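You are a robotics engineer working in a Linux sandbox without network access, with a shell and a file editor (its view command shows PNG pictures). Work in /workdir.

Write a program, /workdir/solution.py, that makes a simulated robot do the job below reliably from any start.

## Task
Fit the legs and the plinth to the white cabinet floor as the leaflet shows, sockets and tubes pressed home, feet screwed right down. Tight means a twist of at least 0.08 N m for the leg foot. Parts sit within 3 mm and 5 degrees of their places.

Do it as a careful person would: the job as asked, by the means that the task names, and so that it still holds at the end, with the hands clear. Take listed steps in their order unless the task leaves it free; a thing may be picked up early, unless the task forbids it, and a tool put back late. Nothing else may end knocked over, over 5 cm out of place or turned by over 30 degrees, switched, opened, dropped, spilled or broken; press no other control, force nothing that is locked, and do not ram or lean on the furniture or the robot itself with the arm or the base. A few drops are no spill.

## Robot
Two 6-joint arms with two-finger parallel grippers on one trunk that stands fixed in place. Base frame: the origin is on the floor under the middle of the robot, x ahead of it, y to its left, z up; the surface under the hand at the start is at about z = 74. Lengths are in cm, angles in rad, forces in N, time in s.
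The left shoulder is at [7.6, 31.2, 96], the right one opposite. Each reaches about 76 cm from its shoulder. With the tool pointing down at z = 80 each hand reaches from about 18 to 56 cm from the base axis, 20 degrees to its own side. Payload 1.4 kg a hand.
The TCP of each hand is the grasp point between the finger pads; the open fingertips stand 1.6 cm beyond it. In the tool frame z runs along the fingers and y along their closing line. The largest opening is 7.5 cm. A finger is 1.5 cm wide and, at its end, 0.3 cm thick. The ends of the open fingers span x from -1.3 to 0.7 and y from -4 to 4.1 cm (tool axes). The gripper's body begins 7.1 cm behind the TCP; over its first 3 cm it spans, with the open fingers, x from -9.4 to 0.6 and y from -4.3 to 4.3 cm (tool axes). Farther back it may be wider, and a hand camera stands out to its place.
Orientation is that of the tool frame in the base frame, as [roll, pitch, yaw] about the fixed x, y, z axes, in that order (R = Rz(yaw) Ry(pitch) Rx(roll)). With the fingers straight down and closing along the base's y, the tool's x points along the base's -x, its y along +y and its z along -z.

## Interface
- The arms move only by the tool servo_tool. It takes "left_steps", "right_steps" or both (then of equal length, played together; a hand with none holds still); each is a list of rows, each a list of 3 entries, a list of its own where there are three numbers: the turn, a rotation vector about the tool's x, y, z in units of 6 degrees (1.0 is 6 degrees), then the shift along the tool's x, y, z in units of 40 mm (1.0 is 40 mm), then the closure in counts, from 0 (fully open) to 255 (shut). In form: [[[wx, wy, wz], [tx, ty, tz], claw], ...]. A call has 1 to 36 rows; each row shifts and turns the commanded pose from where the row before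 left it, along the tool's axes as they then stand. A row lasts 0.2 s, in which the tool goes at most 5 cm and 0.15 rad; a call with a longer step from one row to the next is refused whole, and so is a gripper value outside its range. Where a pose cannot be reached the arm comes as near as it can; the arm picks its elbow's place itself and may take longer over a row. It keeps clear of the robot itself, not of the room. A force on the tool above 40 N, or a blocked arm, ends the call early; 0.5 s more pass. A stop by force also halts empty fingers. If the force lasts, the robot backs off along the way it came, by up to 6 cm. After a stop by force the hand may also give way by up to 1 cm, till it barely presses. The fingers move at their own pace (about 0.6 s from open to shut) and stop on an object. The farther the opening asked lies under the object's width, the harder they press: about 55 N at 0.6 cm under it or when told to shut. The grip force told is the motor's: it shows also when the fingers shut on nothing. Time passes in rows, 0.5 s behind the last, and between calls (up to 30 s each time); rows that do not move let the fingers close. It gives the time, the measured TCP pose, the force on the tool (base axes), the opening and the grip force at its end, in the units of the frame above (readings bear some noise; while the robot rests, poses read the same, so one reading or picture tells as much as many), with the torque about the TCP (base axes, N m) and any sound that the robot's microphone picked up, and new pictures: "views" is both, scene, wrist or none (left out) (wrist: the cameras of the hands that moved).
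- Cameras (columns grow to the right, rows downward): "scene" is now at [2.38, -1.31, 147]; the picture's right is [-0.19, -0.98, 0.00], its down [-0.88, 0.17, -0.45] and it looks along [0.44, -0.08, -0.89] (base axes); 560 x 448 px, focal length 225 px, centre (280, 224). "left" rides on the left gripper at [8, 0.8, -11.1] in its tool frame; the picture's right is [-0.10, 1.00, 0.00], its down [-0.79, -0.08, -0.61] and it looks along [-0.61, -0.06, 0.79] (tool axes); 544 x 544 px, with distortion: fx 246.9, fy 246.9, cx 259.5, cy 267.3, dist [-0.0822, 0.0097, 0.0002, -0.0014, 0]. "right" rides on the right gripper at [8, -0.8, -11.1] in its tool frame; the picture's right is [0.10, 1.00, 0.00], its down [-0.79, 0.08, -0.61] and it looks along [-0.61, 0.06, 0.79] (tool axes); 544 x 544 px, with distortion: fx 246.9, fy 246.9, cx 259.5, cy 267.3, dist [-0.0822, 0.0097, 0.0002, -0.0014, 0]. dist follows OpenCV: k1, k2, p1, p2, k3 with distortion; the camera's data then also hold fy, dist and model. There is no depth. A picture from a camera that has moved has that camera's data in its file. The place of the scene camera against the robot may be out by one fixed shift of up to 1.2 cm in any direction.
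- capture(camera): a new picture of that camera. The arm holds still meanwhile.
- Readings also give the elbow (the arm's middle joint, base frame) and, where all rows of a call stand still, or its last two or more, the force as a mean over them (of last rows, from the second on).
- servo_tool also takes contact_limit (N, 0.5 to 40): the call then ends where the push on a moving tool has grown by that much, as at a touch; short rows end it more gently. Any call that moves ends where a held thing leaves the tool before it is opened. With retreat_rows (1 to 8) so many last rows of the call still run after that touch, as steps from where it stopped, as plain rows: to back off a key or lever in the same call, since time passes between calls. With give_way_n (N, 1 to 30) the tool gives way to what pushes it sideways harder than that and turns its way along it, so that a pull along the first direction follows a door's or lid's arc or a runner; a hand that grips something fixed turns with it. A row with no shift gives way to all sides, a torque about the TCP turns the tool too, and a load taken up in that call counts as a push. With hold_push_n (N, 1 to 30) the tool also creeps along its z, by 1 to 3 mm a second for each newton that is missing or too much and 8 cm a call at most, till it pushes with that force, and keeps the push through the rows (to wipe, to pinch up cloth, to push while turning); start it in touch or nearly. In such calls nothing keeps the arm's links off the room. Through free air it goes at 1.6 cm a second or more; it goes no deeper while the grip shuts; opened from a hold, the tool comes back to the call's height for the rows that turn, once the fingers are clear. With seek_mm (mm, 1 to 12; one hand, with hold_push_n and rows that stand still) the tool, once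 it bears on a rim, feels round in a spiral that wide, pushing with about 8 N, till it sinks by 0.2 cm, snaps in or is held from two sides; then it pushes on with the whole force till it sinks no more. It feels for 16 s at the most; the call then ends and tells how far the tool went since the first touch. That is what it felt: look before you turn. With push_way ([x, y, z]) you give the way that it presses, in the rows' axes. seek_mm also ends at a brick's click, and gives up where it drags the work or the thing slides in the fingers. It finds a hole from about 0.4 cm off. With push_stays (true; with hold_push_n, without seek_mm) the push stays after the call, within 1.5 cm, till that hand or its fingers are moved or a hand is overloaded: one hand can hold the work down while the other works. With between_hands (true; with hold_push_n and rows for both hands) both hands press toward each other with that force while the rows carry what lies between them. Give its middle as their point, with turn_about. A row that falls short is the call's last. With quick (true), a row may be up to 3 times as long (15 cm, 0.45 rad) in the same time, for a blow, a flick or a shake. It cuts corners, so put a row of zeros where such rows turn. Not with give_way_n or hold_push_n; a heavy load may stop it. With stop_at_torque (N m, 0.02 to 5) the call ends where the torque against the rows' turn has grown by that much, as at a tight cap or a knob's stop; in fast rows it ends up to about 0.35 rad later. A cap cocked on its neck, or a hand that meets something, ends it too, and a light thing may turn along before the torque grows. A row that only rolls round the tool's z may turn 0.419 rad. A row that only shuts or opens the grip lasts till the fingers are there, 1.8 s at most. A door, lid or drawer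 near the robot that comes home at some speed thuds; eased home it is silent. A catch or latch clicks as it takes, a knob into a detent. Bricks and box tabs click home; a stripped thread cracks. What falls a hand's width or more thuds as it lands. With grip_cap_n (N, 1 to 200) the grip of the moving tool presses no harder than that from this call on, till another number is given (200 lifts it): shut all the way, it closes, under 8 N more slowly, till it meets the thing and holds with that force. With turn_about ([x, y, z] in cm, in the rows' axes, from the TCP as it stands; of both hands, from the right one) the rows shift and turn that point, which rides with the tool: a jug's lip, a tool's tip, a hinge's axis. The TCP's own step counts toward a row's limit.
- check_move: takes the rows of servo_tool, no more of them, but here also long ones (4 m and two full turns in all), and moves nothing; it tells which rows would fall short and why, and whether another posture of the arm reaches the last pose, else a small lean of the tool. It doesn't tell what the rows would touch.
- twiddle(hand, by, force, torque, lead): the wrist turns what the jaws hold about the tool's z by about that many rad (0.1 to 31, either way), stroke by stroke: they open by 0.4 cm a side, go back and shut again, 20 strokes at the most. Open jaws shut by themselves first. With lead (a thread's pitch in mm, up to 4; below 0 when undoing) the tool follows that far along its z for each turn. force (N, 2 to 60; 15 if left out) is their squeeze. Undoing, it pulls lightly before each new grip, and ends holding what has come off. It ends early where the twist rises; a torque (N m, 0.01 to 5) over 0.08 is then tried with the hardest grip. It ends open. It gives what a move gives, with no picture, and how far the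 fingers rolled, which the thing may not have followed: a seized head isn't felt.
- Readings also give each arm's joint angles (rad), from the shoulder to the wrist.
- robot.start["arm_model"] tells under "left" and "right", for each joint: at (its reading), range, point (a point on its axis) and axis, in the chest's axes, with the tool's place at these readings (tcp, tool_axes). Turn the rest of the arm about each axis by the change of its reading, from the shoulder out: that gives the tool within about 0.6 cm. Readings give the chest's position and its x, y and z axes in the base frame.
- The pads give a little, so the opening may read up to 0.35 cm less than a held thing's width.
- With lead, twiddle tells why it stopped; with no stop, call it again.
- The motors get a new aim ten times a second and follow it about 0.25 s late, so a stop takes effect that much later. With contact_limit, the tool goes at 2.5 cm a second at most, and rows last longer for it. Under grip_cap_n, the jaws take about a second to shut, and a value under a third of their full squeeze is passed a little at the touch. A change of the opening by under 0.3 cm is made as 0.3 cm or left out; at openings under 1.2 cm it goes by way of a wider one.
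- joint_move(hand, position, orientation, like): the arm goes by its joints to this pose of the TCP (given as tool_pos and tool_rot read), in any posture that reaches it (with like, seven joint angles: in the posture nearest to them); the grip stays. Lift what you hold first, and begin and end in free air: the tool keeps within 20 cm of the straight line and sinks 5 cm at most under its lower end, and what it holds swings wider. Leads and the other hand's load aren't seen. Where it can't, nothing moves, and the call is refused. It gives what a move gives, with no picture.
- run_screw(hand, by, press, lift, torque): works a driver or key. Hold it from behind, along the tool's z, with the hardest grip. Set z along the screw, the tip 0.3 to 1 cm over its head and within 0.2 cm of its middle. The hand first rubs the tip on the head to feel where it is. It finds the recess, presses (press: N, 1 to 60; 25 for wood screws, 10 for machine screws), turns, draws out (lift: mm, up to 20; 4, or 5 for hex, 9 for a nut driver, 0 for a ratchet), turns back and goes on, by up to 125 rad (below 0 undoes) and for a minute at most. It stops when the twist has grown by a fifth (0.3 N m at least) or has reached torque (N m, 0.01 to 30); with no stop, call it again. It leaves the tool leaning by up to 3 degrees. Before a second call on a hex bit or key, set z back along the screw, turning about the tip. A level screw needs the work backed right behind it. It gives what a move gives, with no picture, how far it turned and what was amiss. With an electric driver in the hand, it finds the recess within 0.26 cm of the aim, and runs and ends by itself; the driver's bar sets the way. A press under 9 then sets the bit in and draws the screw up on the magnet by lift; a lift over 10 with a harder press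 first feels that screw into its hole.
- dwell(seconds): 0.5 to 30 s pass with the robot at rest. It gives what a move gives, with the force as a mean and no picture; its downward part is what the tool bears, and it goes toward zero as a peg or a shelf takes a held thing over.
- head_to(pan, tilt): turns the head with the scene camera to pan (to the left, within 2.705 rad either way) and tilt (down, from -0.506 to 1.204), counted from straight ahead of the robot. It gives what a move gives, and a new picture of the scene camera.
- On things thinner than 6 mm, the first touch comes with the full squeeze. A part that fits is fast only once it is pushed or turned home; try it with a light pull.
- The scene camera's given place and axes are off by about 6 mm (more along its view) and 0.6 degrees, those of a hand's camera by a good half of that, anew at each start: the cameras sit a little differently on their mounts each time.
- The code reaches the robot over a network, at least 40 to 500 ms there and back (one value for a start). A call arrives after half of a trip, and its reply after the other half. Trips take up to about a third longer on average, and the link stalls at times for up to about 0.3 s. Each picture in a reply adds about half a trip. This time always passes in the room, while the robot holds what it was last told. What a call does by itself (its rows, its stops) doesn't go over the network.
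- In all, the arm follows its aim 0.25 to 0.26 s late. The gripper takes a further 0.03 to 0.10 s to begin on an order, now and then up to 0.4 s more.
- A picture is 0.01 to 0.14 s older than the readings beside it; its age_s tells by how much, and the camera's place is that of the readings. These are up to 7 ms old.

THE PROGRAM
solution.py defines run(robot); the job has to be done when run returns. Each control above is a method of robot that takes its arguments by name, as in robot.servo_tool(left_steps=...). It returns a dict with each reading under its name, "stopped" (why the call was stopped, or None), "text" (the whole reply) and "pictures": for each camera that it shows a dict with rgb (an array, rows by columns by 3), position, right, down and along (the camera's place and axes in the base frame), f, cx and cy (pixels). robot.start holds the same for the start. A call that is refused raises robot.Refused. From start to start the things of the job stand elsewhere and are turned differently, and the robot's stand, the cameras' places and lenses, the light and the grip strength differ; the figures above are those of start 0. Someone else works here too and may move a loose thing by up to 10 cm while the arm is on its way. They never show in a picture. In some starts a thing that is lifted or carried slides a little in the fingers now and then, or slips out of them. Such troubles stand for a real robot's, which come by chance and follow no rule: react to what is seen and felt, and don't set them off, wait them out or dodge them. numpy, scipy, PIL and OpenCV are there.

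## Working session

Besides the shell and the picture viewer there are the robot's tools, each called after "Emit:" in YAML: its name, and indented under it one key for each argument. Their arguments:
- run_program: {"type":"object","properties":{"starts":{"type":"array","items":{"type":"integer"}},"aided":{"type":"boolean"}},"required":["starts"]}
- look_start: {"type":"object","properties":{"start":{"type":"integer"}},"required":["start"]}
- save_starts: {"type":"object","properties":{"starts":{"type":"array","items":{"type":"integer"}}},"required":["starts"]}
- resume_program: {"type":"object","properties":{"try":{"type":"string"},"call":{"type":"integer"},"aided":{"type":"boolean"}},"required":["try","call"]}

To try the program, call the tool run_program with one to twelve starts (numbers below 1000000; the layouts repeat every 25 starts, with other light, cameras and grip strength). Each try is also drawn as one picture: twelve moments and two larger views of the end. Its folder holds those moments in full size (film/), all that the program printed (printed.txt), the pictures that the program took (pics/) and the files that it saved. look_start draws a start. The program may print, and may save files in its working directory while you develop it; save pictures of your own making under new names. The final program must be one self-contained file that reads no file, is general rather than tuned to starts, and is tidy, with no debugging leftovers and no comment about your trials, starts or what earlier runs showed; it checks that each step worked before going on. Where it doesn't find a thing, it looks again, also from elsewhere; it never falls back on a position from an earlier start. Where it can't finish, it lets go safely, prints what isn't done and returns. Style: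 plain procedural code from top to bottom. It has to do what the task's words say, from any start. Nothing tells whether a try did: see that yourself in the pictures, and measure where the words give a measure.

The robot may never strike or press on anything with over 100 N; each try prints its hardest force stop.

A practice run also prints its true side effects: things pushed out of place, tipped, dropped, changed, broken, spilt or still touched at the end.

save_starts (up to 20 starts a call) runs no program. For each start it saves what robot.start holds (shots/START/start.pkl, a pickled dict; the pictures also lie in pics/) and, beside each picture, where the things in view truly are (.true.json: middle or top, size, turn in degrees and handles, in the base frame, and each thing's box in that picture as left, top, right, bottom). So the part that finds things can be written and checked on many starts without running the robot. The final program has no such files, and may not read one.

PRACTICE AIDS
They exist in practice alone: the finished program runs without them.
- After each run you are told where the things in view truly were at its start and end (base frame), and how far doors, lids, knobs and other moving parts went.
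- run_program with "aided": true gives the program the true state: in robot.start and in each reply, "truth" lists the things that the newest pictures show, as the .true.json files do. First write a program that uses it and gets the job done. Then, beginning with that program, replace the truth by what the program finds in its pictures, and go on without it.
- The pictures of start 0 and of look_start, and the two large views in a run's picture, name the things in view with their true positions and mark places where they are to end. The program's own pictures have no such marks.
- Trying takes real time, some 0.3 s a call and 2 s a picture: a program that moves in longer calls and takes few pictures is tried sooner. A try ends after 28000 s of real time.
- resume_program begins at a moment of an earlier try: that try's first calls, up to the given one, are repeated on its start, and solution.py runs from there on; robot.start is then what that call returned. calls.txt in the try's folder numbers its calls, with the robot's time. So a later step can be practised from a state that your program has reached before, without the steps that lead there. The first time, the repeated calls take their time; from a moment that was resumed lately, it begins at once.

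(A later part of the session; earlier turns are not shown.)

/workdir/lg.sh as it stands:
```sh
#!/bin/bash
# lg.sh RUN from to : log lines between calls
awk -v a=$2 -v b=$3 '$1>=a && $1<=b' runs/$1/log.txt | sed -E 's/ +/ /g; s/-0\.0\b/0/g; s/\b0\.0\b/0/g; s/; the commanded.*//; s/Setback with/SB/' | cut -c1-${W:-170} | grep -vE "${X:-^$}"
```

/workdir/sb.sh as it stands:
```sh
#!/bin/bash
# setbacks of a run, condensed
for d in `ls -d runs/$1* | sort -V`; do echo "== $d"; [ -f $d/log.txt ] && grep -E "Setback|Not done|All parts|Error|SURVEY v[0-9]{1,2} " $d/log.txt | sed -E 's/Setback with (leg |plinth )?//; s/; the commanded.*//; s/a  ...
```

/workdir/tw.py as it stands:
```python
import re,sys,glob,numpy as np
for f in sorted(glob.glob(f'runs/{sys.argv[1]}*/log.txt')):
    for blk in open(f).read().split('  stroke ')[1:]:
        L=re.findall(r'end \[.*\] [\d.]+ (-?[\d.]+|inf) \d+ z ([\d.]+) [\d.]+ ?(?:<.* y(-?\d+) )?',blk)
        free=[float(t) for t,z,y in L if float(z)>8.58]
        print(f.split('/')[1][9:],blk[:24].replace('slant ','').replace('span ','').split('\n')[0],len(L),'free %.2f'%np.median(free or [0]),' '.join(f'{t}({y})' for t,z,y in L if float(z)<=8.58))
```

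Emit:
run_program:
  starts: [100,103,106,108,109,242,271,217,275,257]
  aided: true

```text
start 100: the program ran to its end; ended at 1934 s after 733 calls; force stops 0; side effects: none; picture: runs/042_start100/film.png
truly, at the start (base frame, cm): plinth clip middle [67.3, -37.7, 75.7], turned -117.0 degrees; plinth clip middle [34.7, -61.4, 75.7], turned -113.0 degrees; plinth board middle [49.0, -55.6, 78.9], turned -180.0 degrees; leg socket middle [41.7, 8.3, 75.6], turned 178.0 degrees; leg tube middle [70.8, 8.7, 75.6], turned 13.0 degrees; leg foot middle [72.2, -48.5, 75.7], turned 37.0 degrees; leg socket middle [34.6, 26.9, 75.6], turned 19.0 degrees; leg tube middle [67.5, 18.6, 75.6], turned -112.0 degrees; leg foot middle [56.1, -46.9, 75.7], turned 102.0 degrees; leg socket middle [51.9, 7.0, 75.6], turned -13.0 degrees; leg tube middle [55.0, 23.0, 75.6], turned -106.0 degrees; leg foot middle [29.0, -32.9, 75.7], turned -47.0 degrees; leg socket middle [44.9, 24.3, 75.6], turned 9.0 degrees; leg tube middle [54.9, 40.8, 75.6], turned 173.0 degrees; leg foot middle [56.0, -35.0, 75.7], turned 52.0 degrees; cabinet floor middle [49.5, -14.0, 74.9], turned -90.0 degrees
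truly, at the end (base frame, cm): plinth clip middle [55.4, -24.5, 79.7], turned -89.0 degrees; plinth clip middle [55.2, -3.5, 79.7], turned -89.0 degrees; plinth board middle [58.5, -13.8, 80.7], turned -89.0 degrees; leg socket middle [54.7, -24.5, 76.4], turned -180.0 degrees; leg tube middle [41.0, -24.5, 80.4], turned -95.0 degrees; leg foot middle [41.0, -3.6, 84.2], turned 25.0 degrees; leg socket middle [41.0, -24.5, 76.5], turned 0.0 degrees; leg tube middle [41.0, -3.5, 80.4], turned -79.0 degrees; leg foot middle [54.6, -3.5, 84.2], turned 123.0 degrees; leg socket middle [54.7, -3.5, 76.5], turned 0.0 degrees; leg tube middle [54.7, -24.5, 80.4], turned -117.0 degrees; leg foot middle [54.7, -24.5, 84.1], turned -144.0 degrees; leg socket middle [41.0, -3.5, 76.5], turned 0.0 degrees; leg tube middle [54.6, -3.5, 80.4], turned 144.0 degrees; leg foot middle [41.0, -24.6, 84.2], turned 64.0 degrees

start 103: the program ran to its end; ended at 2109 s after 776 calls; force stops 0; side effects: none; picture: runs/042_start103/film.png
truly, at the start (base frame, cm): plinth clip middle [54.0, -37.7, 75.7], turned 24.0 degrees; plinth clip middle [61.5, -47.1, 75.7], turned -69.0 degrees; plinth board middle [44.0, -55.6, 78.9], turned -180.0 degrees; leg socket middle [30.3, 10.0, 75.6], turned 58.0 degrees; leg tube middle [62.8, 10.0, 75.6], turned 45.0 degrees; leg foot middle [48.5, -47.2, 75.7], turned -168.0 degrees; leg socket middle [30.4, 19.7, 75.6], turned -94.0 degrees; leg tube middle [54.0, 9.6, 75.6], turned -73.0 degrees; leg foot middle [26.7, -41.8, 75.7], turned -33.0 degrees; leg socket middle [45.6, 13.5, 75.6], turned 176.0 degrees; leg tube middle [57.0, 19.7, 75.6], turned 150.0 degrees; leg foot middle [26.9, -35.1, 75.7],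 turned 170.0 degrees; leg socket middle [41.1, 24.2, 75.6], turned 96.0 degrees; leg tube middle [43.7, 35.2, 75.6], turned -57.0 degrees; cabinet floor middle [44.5, -14.0, 74.9], turned -90.0 degrees
truly, at the end (base frame, cm): plinth clip middle [50.3, -24.4, 79.7], turned -90.0 degrees; plinth clip middle [50.4, -3.5, 79.7], turned -90.0 degrees; plinth board middle [53.5, -13.9, 80.7], turned -90.0 degrees; leg socket middle [49.7, -24.5, 76.4], turned 0.0 degrees; leg tube middle [49.7, -3.5, 80.4], turned -139.0 degrees; leg foot middle [49.7, -24.5, 84.1], turned -90.0 degrees; leg socket middle [36.0, -24.5, 76.5], turned -90.0 degrees; leg tube middle [36.0, -3.5, 80.4], turned -138.0 degrees; leg foot middle [36.0, -3.5, 84.2], turned -164.0 degrees; leg socket middle [36.0, -3.5, 76.5], turned 180.0 degrees; leg tube middle [36.0, -24.5, 80.4], turned -120.0 degrees; leg foot middle [36.0, -24.5, 84.2], turned 166.0 degrees; leg socket middle [49.7, -3.5, 76.4], turned 0.0 degrees; leg tube middle [49.7, -24.5, 80.4], turned -94.0 degrees; leg foot middle [49.7, -3.5, 84.1], turned -38.0 degrees

start 106: the program ran to its end; ended at 1726 s after 624 calls; force stops 0; side effects: none; picture: runs/042_start106/film.png
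truly, at the start (base frame, cm): plinth clip middle [50.2, -40.6, 75.7], turned 76.0 degrees; plinth clip middle [24.1, -41.0, 75.7], turned 151.0 degrees; plinth board middle [44.0, -55.6, 78.9], turned -180.0 degrees; leg socket middle [30.4, 11.6, 75.6], turned -171.0 degrees; leg tube middle [51.1, 6.3, 75.6], turned -23.0 degrees; leg foot middle [52.0, -48.6, 75.7], turned -127.0 degrees; leg socket middle [29.6, 20.4, 75.6], turned 27.0 degrees; leg tube middle [72.3, 5.2, 75.6], turned 165.0 degrees; leg foot middle [43.1, -65.6, 75.7], turned 130.0 degrees; leg socket middle [40.0, 8.8, 75.6], turned -107.0 degrees; leg tube middle [64.2, 19.4, 75.6], turned -59.0 degrees; leg foot middle [37.5, -51.0, 76.0], turned 3.0 degrees; leg socket middle [39.3, 21.4, 75.6], turned -8.0 degrees; leg tube middle [49.1, 20.2, 75.6], turned 171.0 degrees; leg foot middle [26.2, -32.1, 75.7], turned -58.0 degrees; cabinet floor middle [44.5, -14.0, 74.9], turned -90.0 degrees
truly, at the end (base frame, cm): plinth clip middle [50.3, -3.5, 79.7], turned -90.0 degrees; plinth clip middle [50.4, -24.6, 79.7], turned -90.0 degrees; plinth board middle [53.6, -14.0, 80.7], turned -90.0 degrees; leg socket middle [49.7, -24.5, 76.5], turned 0.0 degrees; leg tube middle [49.7, -24.6, 80.4], turned -104.0 degrees; leg foot middle [49.7, -24.6, 84.2], turned -101.0 degrees; leg socket middle [36.0, -24.5, 76.5], turned 0.0 degrees; leg tube middle [36.0, -3.5, 80.4], turned -20.0 degrees; leg foot middle [49.7, -3.5, 84.2], turned 133.0 degrees; leg socket middle [49.7, -3.5, 76.5], turned 90.0 degrees; leg tube middle [49.7, -3.5, 80.4], turned -150.0 degrees; leg foot middle [36.0, -3.5, 84.1], turned -148.0 degrees; leg socket middle [36.0, -3.5, 76.4], turned 0.0 degrees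; leg tube middle [36.0, -24.5, 80.4], turned -114.0 degrees; leg foot middle [36.0, -24.6, 84.2], turned -70.0 degrees

start 108: the program ran to its end; ended at 2010 s after 709 calls; force stops 1, the hardest at 42 N; side effects: none; picture: runs/042_start108/film.png
truly, at the start (base frame, cm): plinth clip middle [63.1, -35.3, 75.7], turned 90.0 degrees; plinth clip middle [62.9, -26.3, 75.7], turned 127.0 degrees; plinth board middle [44.0, -45.6, 78.9], turned -180.0 degrees; leg socket middle [29.8, 17.3, 75.6], turned 36.0 degrees; leg tube middle [66.0, 16.1, 75.6], turned -74.0 degrees; leg foot middle [47.0, -39.8, 75.7], turned 53.0 degrees; leg socket middle [31.1, 31.5, 75.6], turned -39.0 degrees; leg tube middle [56.4, 22.4, 75.6], turned 90.0 degrees; leg foot middle [26.0, -24.4, 75.7], turned -161.0 degrees; leg socket middle [40.8, 15.6, 75.6], turned 10.0 degrees; leg tube middle [43.0, 24.6, 75.6], turned 27.0 degrees; leg foot middle [32.9, -41.7, 75.7], turned -25.0 degrees; leg socket middle [44.6, 40.6, 75.6], turned 50.0 degrees; leg tube middle [55.0, 31.7, 75.6], turned -173.0 degrees; leg foot middle [59.9, -52.2, 75.7], turned 155.0 degrees; cabinet floor middle [44.5, -4.0, 74.9], turned -90.0 degrees
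truly, at the end (base frame, cm): plinth clip middle [50.3, 6.4, 79.7], turned -90.0 degrees; plinth clip middle [50.3, -14.5, 79.7], turned -90.0 degrees; plinth board middle [53.5, -4.0, 80.7], turned -90.0 degrees; leg socket middle [49.6, -14.6, 76.4], turned 0.0 degrees; leg tube middle [35.9, 6.4, 80.4], turned -127.0 degrees; leg foot middle [49.6, -14.6, 84.1], turned -175.0 degrees; leg socket middle [35.9, -14.6, 76.5], turned 180.0 degrees; leg tube middle [49.6, 6.4, 80.4], turned -131.0 degrees; leg foot middle [35.9, -14.6, 84.2], turned 13.0 degrees; leg socket middle [49.6, 6.4, 76.4], turned 0.0 degrees; leg tube middle [49.6, -14.6, 80.4], turned -75.0 degrees; leg foot middle [35.9, 6.4, 84.2], turned 10.0 degrees; leg socket middle [35.9, 6.4, 76.5], turned 0.0 degrees; leg tube middle [35.9, -14.6, 80.4], turned -90.0 degrees; leg foot middle [49.6, 6.4, 84.1], turned -144.0 degrees

start 109: the program ran to its end; ended at 1642 s after 580 calls; force stops 0; side effects: none; picture: runs/042_start109/film.png
truly, at the start (base frame, cm): plinth clip middle [65.4, -40.3, 75.7], turned 51.0 degrees; plinth clip middle [44.6, -41.8, 75.7], turned 25.0 degrees; plinth board middle [39.0, -55.6, 78.9], turned -180.0 degrees; leg socket middle [28.3, 13.4, 75.6], turned -162.0 degrees; leg tube middle [51.8, 9.6, 78.2], turned -71.0 degrees; leg foot middle [34.5, -32.7, 75.7], turned 150.0 degrees; leg socket middle [28.0, 26.4, 75.6], turned 20.0 degrees; leg tube middle [47.8, 15.1, 78.2], turned -90.0 degrees; leg foot middle [35.4, -46.4, 76.5], turned -90.0 degrees; leg socket middle [37.7, 9.9, 75.6], turned 56.0 degrees; leg tube middle [48.1, 24.1, 75.6], turned -116.0 degrees; leg foot middle [22.1, -30.9, 75.7], turned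 22.0 degrees; leg socket middle [38.8, 26.2, 75.6], turned -65.0 degrees; leg tube middle [34.5, 36.4, 75.6], turned -42.0 degrees; leg foot middle [27.6, -46.4, 76.5], turned -90.0 degrees; cabinet floor middle [39.5, -14.0, 74.9], turned -90.0 degrees
truly, at the end (base frame, cm): plinth clip middle [45.4, -3.5, 79.8], turned -90.0 degrees; plinth clip middle [45.3, -24.5, 79.7], turned -90.0 degrees; plinth board middle [48.6, -14.1, 80.7], turned -90.0 degrees; leg socket middle [44.7, -24.5, 76.4], turned 0.0 degrees; leg tube middle [44.7, -24.5, 80.4], turned -63.0 degrees; leg foot middle [44.7, -24.5, 84.1], turned 119.0 degrees; leg socket middle [31.0, -3.5, 76.4], turned 0.0 degrees; leg tube middle [44.7, -3.5, 80.4], turned 72.0 degrees; leg foot middle [31.0, -24.6, 84.2], turned -90.0 degrees; leg socket middle [31.0, -24.5, 76.5], turned 90.0 degrees; leg tube middle [31.0, -3.5, 80.4], turned 59.0 degrees; leg foot middle [44.7, -3.5, 84.1], turned -131.0 degrees; leg socket middle [44.7, -3.5, 76.5], turned 90.0 degrees; leg tube middle [31.0, -24.5, 80.4], turned 118.0 degrees; leg foot middle [31.0, -3.5, 84.1], turned -90.0 degrees

start 242: the program ran to its end; ended at 1820 s after 675 calls; force stops 0; side effects: none; picture: runs/042_start242/film.png
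truly, at the start (base frame, cm): plinth clip middle [57.5, -40.6, 75.7], turned 138.0 degrees; plinth clip middle [69.1, -44.3, 75.7], turned -8.0 degrees; plinth board middle [49.0, -55.6, 78.9], turned -180.0 degrees; leg socket middle [39.3, 12.8, 75.6], turned -26.0 degrees; leg tube middle [59.8, 8.3, 75.6], turned 160.0 degrees; leg foot middle [31.6, -23.8, 75.7], turned 142.0 degrees; leg socket middle [34.4, 23.8, 75.6], turned 131.0 degrees; leg tube middle [68.7, 13.4, 78.2], turned -77.0 degrees; leg foot middle [51.5, -40.3, 75.7], turned 139.0 degrees; leg socket middle [48.7, 7.9, 75.6], turned -59.0 degrees; leg tube middle [65.9, 27.2, 75.6], turned 76.0 degrees; leg foot middle [39.8, -66.2, 75.7], turned -2.0 degrees; leg socket middle [56.5, 29.2, 75.6], turned -108.0 degrees; leg tube middle [43.0, 42.0, 75.6], turned -6.0 degrees; leg foot middle [31.3, -36.7, 75.7], turned -21.0 degrees; cabinet floor middle [49.5, -14.0, 74.9], turned -90.0 degrees
truly, at the end (base frame, cm): plinth clip middle [55.3, -24.5, 79.7], turned -90.0 degrees; plinth clip middle [55.4, -3.5, 79.7], turned -90.0 degrees; plinth board middle [58.6, -13.9, 80.7], turned -90.0 degrees; leg socket middle [54.6, -24.5, 76.5], turned -90.0 degrees; leg tube middle [41.0, -3.5, 80.4], turned 171.0 degrees; leg foot middle [54.6, -3.5, 84.2], turned 107.0 degrees; leg socket middle [40.9, -24.5, 76.5], turned 90.0 degrees; leg tube middle [54.6, -24.5, 80.4], turned 37.0 degrees; leg foot middle [41.0, -3.5, 84.2], turned 136.0 degrees; leg socket middle [54.7, -3.5, 76.5], turned -90.0 degrees; leg tube middle [40.9, -24.5, 80.4], turned 124.0 degrees; leg foot middle [54.6, -24.5, 84.2], turned 55.0 degrees; leg socket middle [41.0, -3.5, 76.5], turned 0.0 degrees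; leg tube middle [54.6, -3.5, 80.4], turned 30.0 degrees; leg foot middle [40.9, -24.5, 84.2], turned -30.0 degrees

start 271: the program ran to its end; ended at 2484 s after 1001 calls; force stops 0; side effects: none; picture: runs/042_start271/film.png
truly, at the start (base frame, cm): plinth clip middle [40.9, -64.7, 75.7], turned -18.0 degrees; plinth clip middle [50.9, -42.6, 75.7], turned -106.0 degrees; plinth board middle [44.0, -55.6, 78.9], turned -180.0 degrees; leg socket middle [31.3, 15.5, 75.6], turned -114.0 degrees; leg tube middle [55.6, 8.5, 75.6], turned 148.0 degrees; leg foot middle [65.2, -46.8, 75.7], turned 177.0 degrees; leg socket middle [28.9, 25.9, 75.6], turned -164.0 degrees; leg tube middle [68.3, 11.6, 75.6], turned 155.0 degrees; leg foot middle [40.7, -32.9, 75.7], turned -42.0 degrees; leg socket middle [44.8, 8.5, 75.6], turned -130.0 degrees; leg tube middle [56.0, 25.3, 75.6], turned 2.0 degrees; leg foot middle [26.0, -38.6, 75.7], turned -54.0 degrees; leg socket middle [46.3, 19.0, 75.6], turned 103.0 degrees; leg tube middle [51.3, 34.8, 75.6], turned -170.0 degrees; leg foot middle [54.9, -34.3, 75.7], turned 5.0 degrees
truly, at the end (base frame, cm): plinth clip middle [50.4, -3.5, 79.7], turned -91.0 degrees; plinth clip middle [50.2, -24.5, 79.7], turned -91.0 degrees; plinth board middle [53.5, -14.1, 80.7], turned -90.0 degrees; leg socket middle [49.6, -24.5, 76.5], turned 180.0 degrees; leg tube middle [49.6, -24.5, 80.4], turned -171.0 degrees; leg foot middle [49.7, -3.5, 84.1], turned -180.0 degrees; leg socket middle [35.9, -24.5, 76.5], turned 180.0 degrees; leg tube middle [49.7, -3.5, 80.4], turned -133.0 degrees; leg foot middle [35.9, -24.5, 84.2], turned -61.0 degrees; leg socket middle [49.7, -3.5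, 76.4], turned -90.0 degrees; leg tube middle [36.0, -3.5, 80.4], turned -149.0 degrees; leg foot middle [36.0, -3.4, 84.2], turned -42.0 degrees; leg socket middle [36.0, -3.5, 76.5], turned 90.0 degrees; leg tube middle [35.9, -24.5, 80.4], turned 129.0 degrees; leg foot middle [49.6, -24.5, 84.2], turned 24.0 degrees

start 217: the program ran to its end; ended at 2033 s after 705 calls; force stops 0; side effects: none; picture: runs/042_start217/film.png
truly, at the start (base frame, cm): plinth clip middle [57.5, -40.6, 75.7], turned 138.0 degrees; plinth clip middle [69.1, -44.3, 75.7], turned -8.0 degrees; plinth board middle [49.0, -55.6, 78.9], turned -180.0 degrees; leg socket middle [39.3, 12.8, 75.6], turned -26.0 degrees; leg tube middle [59.8, 8.3, 75.6], turned 160.0 degrees; leg foot middle [31.6, -23.8, 75.7], turned 142.0 degrees; leg socket middle [34.4, 23.8, 75.6], turned 131.0 degrees; leg tube middle [68.7, 13.4, 78.2], turned -77.0 degrees; leg foot middle [51.5, -40.3, 75.7], turned 139.0 degrees; leg socket middle [48.7, 7.9, 75.6], turned -59.0 degrees; leg tube middle [65.9, 27.2, 75.6], turned 76.0 degrees; leg foot middle [39.8, -66.2, 75.7], turned -2.0 degrees; leg socket middle [56.5, 29.2, 75.6], turned -108.0 degrees; leg tube middle [43.0, 42.0, 75.6], turned -6.0 degrees; leg foot middle [31.3, -36.7, 75.7], turned -21.0 degrees; cabinet floor middle [49.5, -14.0, 74.9], turned -90.0 degrees
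truly, at the end (base frame, cm): plinth clip middle [55.2, -24.5, 79.7], turned -90.0 degrees; plinth clip middle [55.4, -3.5, 79.7], turned -90.0 degrees; plinth board middle [58.5, -14.1, 80.7], turned -90.0 degrees; leg socket middle [54.6, -24.5, 76.4], turned -90.0 degrees; leg tube middle [40.9, -24.5, 80.4], turned -97.0 degrees; leg foot middle [54.6, -3.5, 84.1], turned 137.0 degrees; leg socket middle [40.9, -24.5, 76.5], turned 90.0 degrees; leg tube middle [54.6, -24.5, 80.4], turned 34.0 degrees; leg foot middle [40.9, -3.5, 84.2], turned 136.0 degrees; leg socket middle [54.6, -3.5, 76.4], turned -90.0 degrees; leg tube middle [40.9, -3.5, 80.4], turned -174.0 degrees; leg foot middle [54.6, -24.5, 84.1], turned 61.0 degrees; leg socket middle [40.9, -3.5, 76.5], turned 0.0 degrees; leg tube middle [54.6, -3.5, 80.4], turned -150.0 degrees; leg foot middle [40.9, -24.6, 84.2], turned -30.0 degrees

start 275: the program ran to its end; ended at 2458 s after 825 calls; force stops 0; side effects: none; picture: runs/042_start275/film.png
truly, at the start (base frame, cm): plinth clip middle [67.3, -37.7, 75.7], turned -117.0 degrees; plinth clip middle [34.7, -61.4, 75.7], turned -113.0 degrees; plinth board middle [49.0, -55.6, 78.9], turned -180.0 degrees; leg socket middle [41.7, 8.3, 75.6], turned 178.0 degrees; leg tube middle [70.8, 8.7, 75.6], turned 13.0 degrees; leg foot middle [72.2, -48.5, 75.7], turned 37.0 degrees; leg socket middle [34.6, 26.9, 75.6], turned 19.0 degrees; leg tube middle [67.5, 18.6, 75.6], turned -112.0 degrees; leg foot middle [56.1, -46.9, 75.7], turned 102.0 degrees; leg socket middle [51.9, 7.0, 75.6], turned -13.0 degrees; leg tube middle [55.0, 23.0, 75.6], turned -106.0 degrees; leg foot middle [29.0, -32.9, 75.7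], turned -47.0 degrees; leg socket middle [44.9, 24.3, 75.6], turned 9.0 degrees; leg tube middle [54.9, 40.8, 75.6], turned 173.0 degrees; leg foot middle [56.0, -35.0, 75.7], turned 52.0 degrees
truly, at the end (base frame, cm): plinth clip middle [55.4, -24.5, 79.7], turned -90.0 degrees; plinth clip middle [55.4, -3.6, 79.7], turned -90.0 degrees; plinth board middle [58.6, -14.1, 80.7], turned -90.0 degrees; leg socket middle [54.7, -24.5, 76.4], turned -90.0 degrees; leg tube middle [41.0, -24.5, 80.4], turned -116.0 degrees; leg foot middle [41.0, -3.5, 84.2], turned 37.0 degrees; leg socket middle [41.0, -24.5, 76.4], turned 0.0 degrees; leg tube middle [41.0, -3.5, 80.4], turned -68.0 degrees; leg foot middle [41.0, -24.5, 84.1], turned 90.0 degrees; leg socket middle [54.7, -3.5, 76.5], turned 0.0 degrees; leg tube middle [54.7, -24.5, 80.4], turned 106.0 degrees; leg foot middle [54.7, -24.5, 84.1], turned -164.0 degrees; leg socket middle [41.0, -3.5, 76.5], turned -90.0 degrees; leg tube middle [54.7, -3.5, 80.4], turned 142.0 degrees; leg foot middle [54.7, -3.5, 84.2], turned 66.0 degrees

start 257: the program ran to its end; ended at 1957 s after 737 calls; force stops 0; side effects: none; picture: runs/042_start257/film.png
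truly, at the start (base frame, cm): plinth clip middle [55.3, -69.0, 75.7], turned 0.0 degrees; plinth clip middle [74.2, -49.5, 75.7], turned -155.0 degrees; plinth board middle [54.0, -55.6, 78.9], turned -180.0 degrees; leg socket middle [38.0, 13.6, 75.6], turned 56.0 degrees; leg tube middle [74.5, 10.4, 75.6], turned -141.0 degrees; leg foot middle [61.0, -42.5, 75.7], turned 86.0 degrees; leg socket middle [45.7, 30.8, 75.6], turned -40.0 degrees; leg tube middle [63.6, 10.8, 75.6], turned 154.0 degrees; leg foot middle [38.3, -33.3, 75.7], turned -8.0 degrees; leg socket middle [48.1, 9.1, 75.6], turned -107.0 degrees; leg tube middle [80.6, 20.4, 75.6], turned 112.0 degrees; leg foot middle [36.5, -17.1, 75.7], turned -10.0 degrees; leg socket middle [47.2, 20.3, 75.6], turned -93.0 degrees; leg tube middle [56.5, 29.7, 75.6], turned 178.0 degrees; leg foot middle [36.1, -47.5, 75.7], turned -141.0 degrees
truly, at the end (base frame, cm): plinth clip middle [60.2, -24.5, 79.7], turned -91.0 degrees; plinth clip middle [74.2, -49.5, 75.7], turned -155.0 degrees; plinth board middle [54.0, -55.6, 78.9], turned -180.0 degrees; leg socket middle [59.6, -24.5, 76.4], turned 0.0 degrees; leg tube middle [46.0, -24.5, 80.5], turned 70.0 degrees; leg foot middle [61.0, -42.5, 75.7], turned 86.0 degrees; leg socket middle [45.9, -3.5, 76.5], turned -180.0 degrees; leg tube middle [59.6, -24.5, 80.4], turned 142.0 degrees; leg foot middle [38.3, -33.3, 75.7], turned -8.0 degrees; leg socket middle [59.6, -3.5, 76.5], turned -90.0 degrees; leg tube middle [46.0, -3.5, 80.4], turned 126.0 degrees; leg foot middle [36.5, -17.1, 75.7], turned -10.0 degrees; leg socket middle [46.0, -24.5, 76.5], turned 180.0 degrees; leg tube middle [59.6, -3.5, 80.4], turned 126.0 degrees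; leg foot middle [36.1, -47.5, 75.7], turned -141.0 degrees; cabinet floor middle [54.4, -14.0, 74.9], turned -90.0 degrees
```

```bash
cd /workdir; cp -r src src_bak14; ls runs | tail -14 | tr '\n' ' '; ./sb.sh 042 | cut -c1-170; python3 tw.py 042 2>&1 | cut -c1-150 | tail -12
```

```text
037_start106 037_start107 037_start108 037_start109 042_start100 042_start103 042_start106 042_start108 042_start109 042_start217 042_start242 042_start257 042_start271 042_start275 == runs/042_start100
 46 170 SURVEY v20 [4, 4, 2, 4, 1] mouth [3.23 1.75 1.97 4.3 ]
 704 1862 board 1: the plinth does not hang in its place
 733 1934 All parts are fitted.
== runs/042_start103
 43 162 SURVEY v19 [4, 4, 2, 4, 1] mouth [-0.63 2.21 2.26 -0.59]
 156 421 tube 1: the leg tube does not sit right
 259 664 tube 3: the leg tube does not sit on its seat
 307 781 tube 4: the leg tube does not sit on its seat
 776 2109 All parts are fitted.
== runs/042_start106
 43 167 SURVEY v19 [4, 4, 2, 4, 1] mouth [4.66 1.59 2.51 2.06]
 624 1726 All parts are fitted.
== runs/042_start108
 39 158 SURVEY v18 [4, 4, 2, 4, 1] mouth [ 2.88 -0.55 1.6 0.97]
 3 531 1492 foot 4: there is no leg foot that can be taken
 651 1846 board 1: a move was stopped in row 2 (right hand): the force on the tool passed its limit at 42 N (the readings are from after the stop)
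 709 2010 All parts are fitted.
== runs/042_start109
 47 178 SURVEY v20 [4, 4, 2, 4, 1] mouth [2.85 0.07 4.13 7.78]
 580 1642 All parts are fitted.
== runs/042_start217
 42 164 SURVEY v20 [4, 4, 2, 4, 1] mouth [2.07 1.58 5.42 2.12]
 52 194 socket 1: the fingers missed the leg socket
 61 220 SURVEY v24 [4, 4, 2, 4, 1] mouth [2.07 1.58 5.42 2.12]
 211 582 tube 3: a move was stopped in row 6 (left hand): the held thing left the tool
 223 613 SURVEY v53 [0, 2, 2, 4, 1] mouth [ 2.07 -1.42]
 705 2032 All parts are fitted.
== runs/042_start242
 49 180 SURVEY v22 [4, 4, 2, 4, 1] mouth [1.44 2.01 4.64 2.38]
 174 462 tube 2: the leg tube is not where it was
 184 486 SURVEY v46 [0, 3, 2, 4, 1] mouth [ 1.44 2.01 -2.74]
 675 1820 All parts are fitted.
== runs/042_start257
 39 149 SURVEY v18 [4, 4, 2, 4, 1] mouth [1.5 1.08 0.18 1.51]
 248 596 tube 1: the leg tube is not where it was
 261 633 SURVEY v44 [0, 4, 2, 4, 1] mouth [1.5 0.18 1.88 1.76]
 347 860 SURVEY v61 [0, 2, 2, 4, 1] mouth [ 0.18 -2.39]
 369 932 SURVEY v68 [0, 2, 2, 4, 1] mouth [ 0.18 -1.84]
 397 1028 SURVEY v76 [0, 2, 2, 4, 1] mouth [1.62 0.44]
 415 1082 SURVEY v82 [0, 2, 2, 4, 1] mouth [0.44 1.13]
 475 1235 SURVEY v96 [0, 2, 2, 4, 1] mouth [ 0.5 -0.87]
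 9 679 1777 clip 2: there is no plinth clip that can be taken
 if DEV.calls > DEV.limit or DEV.setbacks > DEV.most: raise RuntimeError('dev limit')
 RuntimeError: dev limit
== runs/042_start271
 39 145 SURVEY v18 [4, 4, 2, 4, 1] mouth [-0.07 -0.62 0.48 5.48]
 122 328 socket 4: the leg socket is not where it was
 132 354 SURVEY v33 [1, 4, 2, 4, 1] mouth [-0.07 -0.88 0.91 3.49]
 327 760 tube 2: the leg tube does not go onto its seat
 378 873 tube 2: the leg tube does not sit right
 594 1304 clip 1: the plinth clip does not go onto its seat
 1001 2484 All parts are fitted.
== runs/042_start275
 43 185 SURVEY v19 [4, 4, 2, 4, 1] mouth [2. 2.77 1.65 3.97]
 101 334 socket 4: the leg socket is not where it was
 249 654 tube 1: the leg tube does not go onto its seat
 825 2458 All parts are fitted.
242 right 10 190 9 free 0.10 0.11(167) 0.33(55) 0.37(55)
242 right 45 120 13 free 0.11 0.13(-134) 0.31(107) 0.29(107)
242 right 0 190 9 free 0.11 0.31(-30) 0.37(-30)
242 right 5 190 11 free 0.10 0.14(-113) 0.26(136) 0.25(136) 0.37(136) 0.45(136)
271 right 5 190 9 free 0.10 0.08(136) 0.49(24) 0.38(24)
271 right 30 120 13 free 0.08 0.09(-61) 0.28(180) 0.5(180)
271 right 0 190 9 free 0.09 0.27(-61) 0.4(-61)
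271 right 0 190 9 free 0.08 0.1(70) 0.23(-42) 0.32(-42)
275 right 25 150 11 free 0.08 0.08(-75) 0.48(-164) 0.57(-164)
275 right 40 100 16 free 0.12 0.14(-154) 0.1(106) 0.53(67) 0.59(67)
275 right 0 190 9 free 0.08 0.09(-156) 0.26(90) 0.28(90)
275 right 5 190 9 free 0.09 0.09(146) 0.31(37) 0.28(37)
```

```bash
cd /workdir; W=170 ./lg.sh 042_start257 640 740 | head -40; echo; W=170 ./lg.sh 042_start108 515 575 | head -30; echo; W=200 ./lg.sh 042_start108 630 709
```

```text
 642 1688 in hand v144 cal 0 0.82 8 0.81 0.81 0.80 ('[0.3 -1.0 -1.3 | 0 0.1 0.1]', '<0.9 -0.6 -0.3 y127 t1/0>')
 642 1688 hover slant 55 v144 q [-0.85 0.66 0.1 0.12 0.67 -0.52]
 645 1694 land [0. 0.] [0.1 0.2] [0.6 -0.1 -14.3 | 0 0.1 0.2] 
 646 1695 10N [1.9 0.1 3.2 | 0.1 -0.1 0] 14.7 3.11
 647 1696 16N [1.0 0.6 2.4 | 0.6 -0.1 -0.2] snap 19.9 3.11
 650 1702 SET leg tube 3 fast True v145 0.78 [0.1 0.2 0.2 | 0.2 0.4 0] <0 0 0 y126 t0/0>
 650 1702 take plinth clip [ 1. -55. 2.] right slant 45 moves 2 cost 23
 653 1714 close v146 0.61 cover 0.65 cal 0 0.00 0 [0 0.4 0 | 0 0 0.6] <1.9 -1.6 0 y0 t0/0>
 656 1720 shut 0.18 [-0.3 -0.2 1.3 | 0.3 0 0.2]
 659 1730 in hand v147 cal 0 0.76 3 0.71 0.32 0.71 ('[-0.6 -0.7 0.4 | 0.2 0 -0.9]', '<1.7 -0.5 -0.8 y0 t1/1>')
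 663 1739 take plinth clip [-8. 0. 4.] right slant 30 moves 1 cost 10
 665 1745 close v148 0.66 cover 0.65 cal 0 0.70 7 [0.2 0.5 0 | 0 0 1.1] <0.1 -0.5 0 y1 t0/0>
 668 1752 shut 4.0 [2.2 -0.1 1.9 | 0.2 -0.2 -0.1]
 671 1761 in hand v149 cal 0 0.87 2 0.60 0.61 0.61 ('[0.5 -0.8 0.5 | 0.2 0.5 3.5]', '<0.1 -0.6 -0.2 y-88 t0/0>')
 671 1761 hover slant 30 v149 q [ 0.15 0.89 -0.64 0.92 -0.32 0.58]
 674 1767 land [0. 0.] [0. 0.5] [-0.5 0.2 -16.2 | -0.2 0.5 -0.2] 
 676 1771 7N [0.7 -1.2 2.2 | 0.1 0.1 -0.1] 5.4 4.0
 679 1777 SET plinth clip 0 fast True v150 0.80 [-0.5 -0.1 -0.6 | 0.5 0 -1.8] <1.5 0 0 y-91 t0/0>
 679 1777 SB plinth clip 2: there is no plinth clip that can be taken
 681 1782 SB plinth clip 2: there is no plinth clip that can be taken
 683 1787 SB plinth clip 2: there is no plinth clip that can be taken
 706 1865 SURVEY v159 [0, 0, 1, 4, 1] mouth [] [('blo', -8.0, -28.0), ('lea', 21.0, -10.0), ('rac', 0, -41.0)] [-21.44 -64.51]
 706 1865 SB plinth clip 2: there is no plinth clip that can be taken
 708 1874 SB plinth clip 2: there is no plinth clip that can be taken
 710 1878 SB plinth clip 2: there is no plinth clip that can be taken
 733 1944 SURVEY v168 [0, 0, 1, 4, 1] mouth [] [('blo', -8.0, -28.0), ('lea', 21.0, -10.0), ('rac', 0, -41.0)] [-21.44 -64.51]
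 733 1944 SB plinth clip 2: there is no plinth clip that can be taken
 735 1953 SB plinth clip 2: there is no plinth clip that can be taken
 737 1957 SB plinth clip 2: there is no plinth clip that can be taken
 738 1957 Traceback (most recent call last):

 515 1457 v100 shut [1.0 -1.1 2.1 | 4.73 11.7 end [0.2 0.8 -2.9 | -0.4 -0.2 0.7] 4.66 0.16 190 z 8.44 0.71 <-0.2 0.8 -0.6 y13 t0/0>
 520 1468 v101 shut [0 0.3 0.1 4.66 12.6 end [-0.3 1.1 -2.3 | -0.2 -0.1 1.2] 4.62 0.24 52 z 8.43 0.72 <0.8 1.0 -0.7 y13 t0/0>
 525 1479 v102 shut [-0.1 0.2 -0.6 4.69 13.8 end [-4.2 6.5 -1.8 | 0.4 0.1 2.8] 4.62 0.41 50 z 8.42 0.77 <0.9 0.9 -0.8 y13 t0/0>
 530 1490 v103 shut [-0.4 0.7 0.2 4.69 14.4 end [-4.0 6.2 -1.3 | 0.3 0.2 3.1] 4.62 0.43 50 z 8.46 0.73 <0.8 0.9 -0.4 y13 t0/0>
 531 1492 SB leg foot 4: there is no leg foot that can be taken
 533 1495 SB leg foot 4: there is no leg foot that can be taken
 535 1498 SB leg foot 4: there is no leg foot that can be taken
 558 1571 SURVEY v112 [0, 0, 0, 1, 1] mouth [] [('blo', -8.0, -28.0), ('lea', 27.0, -11.0), ('rac', -1.0, -41.0)] [-21.69 -64.88]
 558 1571 take leg foot [-12. -38. 2.] right slant 40 moves 2 cost 121
 561 1583 close v113 0.64 cover 0.33 cal 0 0.00 0 [-0.2 -2.1 0 | -0.5 0.2 0.8] <0 -0.9 -0.1 y-25 t58/58>
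 563 1588 short [-1.8 0.2 4.5 | -0.2 0.9 0]
 564 1589 short [-1.6 -1.3 3.9 | -0.8 0.6 0.1]
 566 1592 shut 4.73 [-1.2 -4.2 3.7 | -2.0 0.5 0.3]
 569 1601 in hand v114 cal 0 0.77 4 0.53 0.60 0.60 ('[0.9 0.3 -3.0 | 0.4 -0.7 -1.4]', '<0.1 -0.1 -0.8 y0 t57/58>')
 573 1610 take leg foot [-8. 0. 3.] right slant 28 moves 1 cost 8
 575 1616 close v115 0.66 cover 0.51 cal 0 0.86 4 [-1.3 -2.3 0 | 2.6 -2.0 -15.9] <-0.1 0.2 -0.2 y13 t58/58>
 575 1616 take leg foot [-8. -1. 3.] right slant 9 moves 1 cost 9

 633 1803 v125 shut [2.2 -0.7 2.5 | 4.62 12.0 end [-1.9 1.5 0.7 | 0.1 0.1 0.4] 4.62 0.09 190 z 8.53 0.76 <1.3 0.7 0.3 y124 t0/0>
 638 1818 v126 shut [2.1 -1.2 1.6 | 4.73 7.7 end [-1.4 0.7 -2.8 | -0.2 0 2.6] 4.62 0.53 190 z 8.46 0.69 <0.9 0 -0.4 y10 t0/0>
 643 1830 v127 shut [-0.2 -0.2 1.1 4.76 7.8 end [-1.3 0.5 -2.1 | -0.1 -0.1 1.8] 4.66 0.32 50 z 8.46 0.72 <0.8 -0.3 -0.4 y10 t0/0>
 644 1832 take plinth board [ -1. -42. 5.] right slant 0 moves 1 cost 6
 646 1839 close v128 0.65 cover 0.82 cal 0 0.83 1 [1.0 -0.9 0 | 0 0 0.8] <-6.8 0.1 0 y180 t0/0>
 648 1843 short [2.7 4.7 32.7 | -0.7 -1.3 0]
 649 1844 short [2.1 4.7 27.8 | -0.6 -1.0 0.1]
 650 1846 STOP 2 stopped in row 2 (right hand): the force on the tool passed its limit at 42 N (the readings are from after the stop)
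 651 1846 SB plinth board 1: a move was stopped in row 2 (right hand): the force on the tool passed its limit at 42 N (the readings are from after the stop)
 653 1850 take plinth board [ -0. -42. 5.] right slant 20 moves 1 cost 7
 655 1853 close v129 0.68 cover 0.81 cal 0 0.79 2 [6.5 -0.4 0 | 0 0 0.4] <-0.2 -0.4 -0.1 y-180 t0/0>
 658 1859 shut 1.46 [0.6 -0.7 0.9 | -0.1 0.1 0.1]
 661 1868 in hand v130 cal 0 0.84 2 0.80 0.79 0.79 ('[-0.3 0 -3.6 | 0.2 -0.2 -0.3]', '<0.7 -1.1 -4.0 y-90 t0/0>')
 661 1868 hover slant 20 v130 q [ 0.62 0.59 -0.14 0.87 0.28 -0.84]
 665 1877 clear by 1 [0.67 1.52]
 670 1894 clip 0 v132 2 yaw 6 merit 19.5 <-0.5 2.7 0 y-80 t0/0>
 670 1894 fine yaw 9
 676 1915 clip 1 v134 2 yaw 3 merit 21.0 <-0.5 0.3 0 y-87 t0/0>
 676 1915 fine yaw 3
 676 1915 fork left 5 50 1.9 cost 2.2
 678 1924 fork right 2 45 1.9 cost 2.0
 682 1933 see v136 0.60 [1.5 0 -0.4 | -0.1 0 0.3] seat [-114.0 0 -0.4 | -0.1 0 0.3] <1.0 0.1 -0.4 y-90 t0/0>
 687 1946 see v138 0.49 [-0.6 0.7 0.2 | 0.1 -0.5 -0.2] seat [-114.6 0.7 -0.2 | 0.1 -0.5 0.1] <0.9 0.6 -0.1 y-90 t0/1>
 688 1950 bear [-2.91 0.07 13.3 ] [-0.3 -1.0 0.1 | -0.9 -0.4 0.1] [1.6, 1.53] [3.3, -3.5]
 688 1950 see v140 0.50 [-0.3 -0.2 0.4 | -0.1 0.7 0.2] seat [-115.2 -0.5 115.5 | -0.9 -0.3 0.3] <0.6 1.3 -0.5 y-90 t1/1>
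 689 1955 bear [ 9.75 0. 13.3 ] [0.9 -0.9 0.3 | 0.5 -0.7 0] [1.56, 1.53] [3.3, -0.8]
 689 1955 see v142 0.51 [-0.7 0.2 -0.2 | 0 0.5 -0.1] seat [12.2 -0.7 115.1 | 0.5 -0.2 0] <1.1 0.9 -0.8 y-90 t0/1>
 690 1959 bear [9.75 0. 6.85] [0 0.9 -2.5 | 0.5 -0.2 -0.3] [1.56, 1.5] [3.5, -4.3]
 690 1959 see v144 0.47 [0.5 0.3 0.6 | 0.2 0 0] seat [12.5 1.2 48.6 | 0.7 -2.1 -0.4] <0.7 0.6 -0.3 y-90 t2/2>
 691 1961 bear [9.25 0. 5.65] [0 -1.0 -1.3 | -0.3 -0.2 0.2] [1.53, 1.5] [3.9, -5.9]
 692 1963 bear [8.15 0. 5.45] [5.3 -0.3 0.7 | -0.1 -1.3 0.2] [1.53, 1.5] [5.4, -7.2]
 693 1966 bear [8.15 0. 3.15] [7.8 -2.2 7.2 | -0.9 -2.0 1.2] [1.5, 1.53] [6.6, -4.9]
 693 1966 see v146 0.54 [-0.3 -1.3 0.2 | -0.1 -0.5 0.1] seat [3.5 -3.5 20.9 | -1.0 -4.4 1.3] <-0.3 0.4 0 y-89 t4/5>
 694 1968 bear [8.55 0. 5.65] [2.8 1.1 0.8 | 0.5 -0.8 -0.1] [1.5, 1.53] [3.3, -2.5]
 695 1972 bear [9.75 0. 6.85] [2.0 1.4 0.3 | 0.3 -0.6 -0.1] [1.5, 1.5] [3.5, -2.5]
 695 1972 see v148 0.46 [0.1 0.6 -0.7 | 0 0.2 0] seat [14.0 2.1 50.1 | 0.3 -2.4 -0.2] <1.0 0.8 -0.7 y-90 t2/2>
 696 1974 bear [9.25 0. 5.65] [-0.1 -1.6 -0.7 | -0.1 -0.2 -0.1] [1.5, 1.5] [4.0, -5.1]
 697 1976 bear [7.85 0. 5.45] [7.5 -0.1 1.6 | 0.1 -1.6 0] [1.5, 1.5] [4.8, -6.7]
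 698 1978 bear [7.85 0. 3.15] [7.0 0.2 3.0 | 0 -1.4 0.1] [1.5, 1.5] [2.7, -4.2]
 698 1978 see v150 0.52 [0.2 0.2 0.3 | 0 0 0] seat [0.2 0.4 16.9 | -0.1 -3.4 0.1] <0.3 0.4 0.1 y-90 t3/3>
 699 1980 bear [8.55 0. 2.6 ] [1.5 0.3 0.6 | 0.2 -0.6 -0.1] [1.5, 1.5] [1.8, -1.2]
 700 1982 bear [8.55 0. 1.2 ] [1.1 0.6 5.3 | 0 -0.5 0] [1.5, 1.5] [3.7, -5.5]
 700 1982 see v152 0.55 [-0.7 0 0.6 | 0 0.1 -0.1] seat [0.4 0.6 -0.2 | 0.1 -0.4 -0.1] <1.1 0.6 -0.1 y-90 t0/0>
 703 1987 see v154 0.57 [0 0.2 -0.4 | -0.1 0.5 -0.1] seat [0.5 0.9 -0.6 | 0 0.1 -0.2] <0.6 0.8 -0.6 y-90 t0/0>
 708 2004 back v155 0.73 cal 0.85 [-5. 8. 30.] [2.0 0.6 -1.3 | 0 -0.5 -0.2] <1.6 0.5 -1.2 y-90 t0/0>
 708 2004 back v156 0.76 cal 0.80 [-11. -1. 30.] [1.9 0.7 -1.2 | 0 -0.4 -0.2] <1.6 0.7 -1.1 y-90 t0/0>
 709 2010 All parts are fitted.
```

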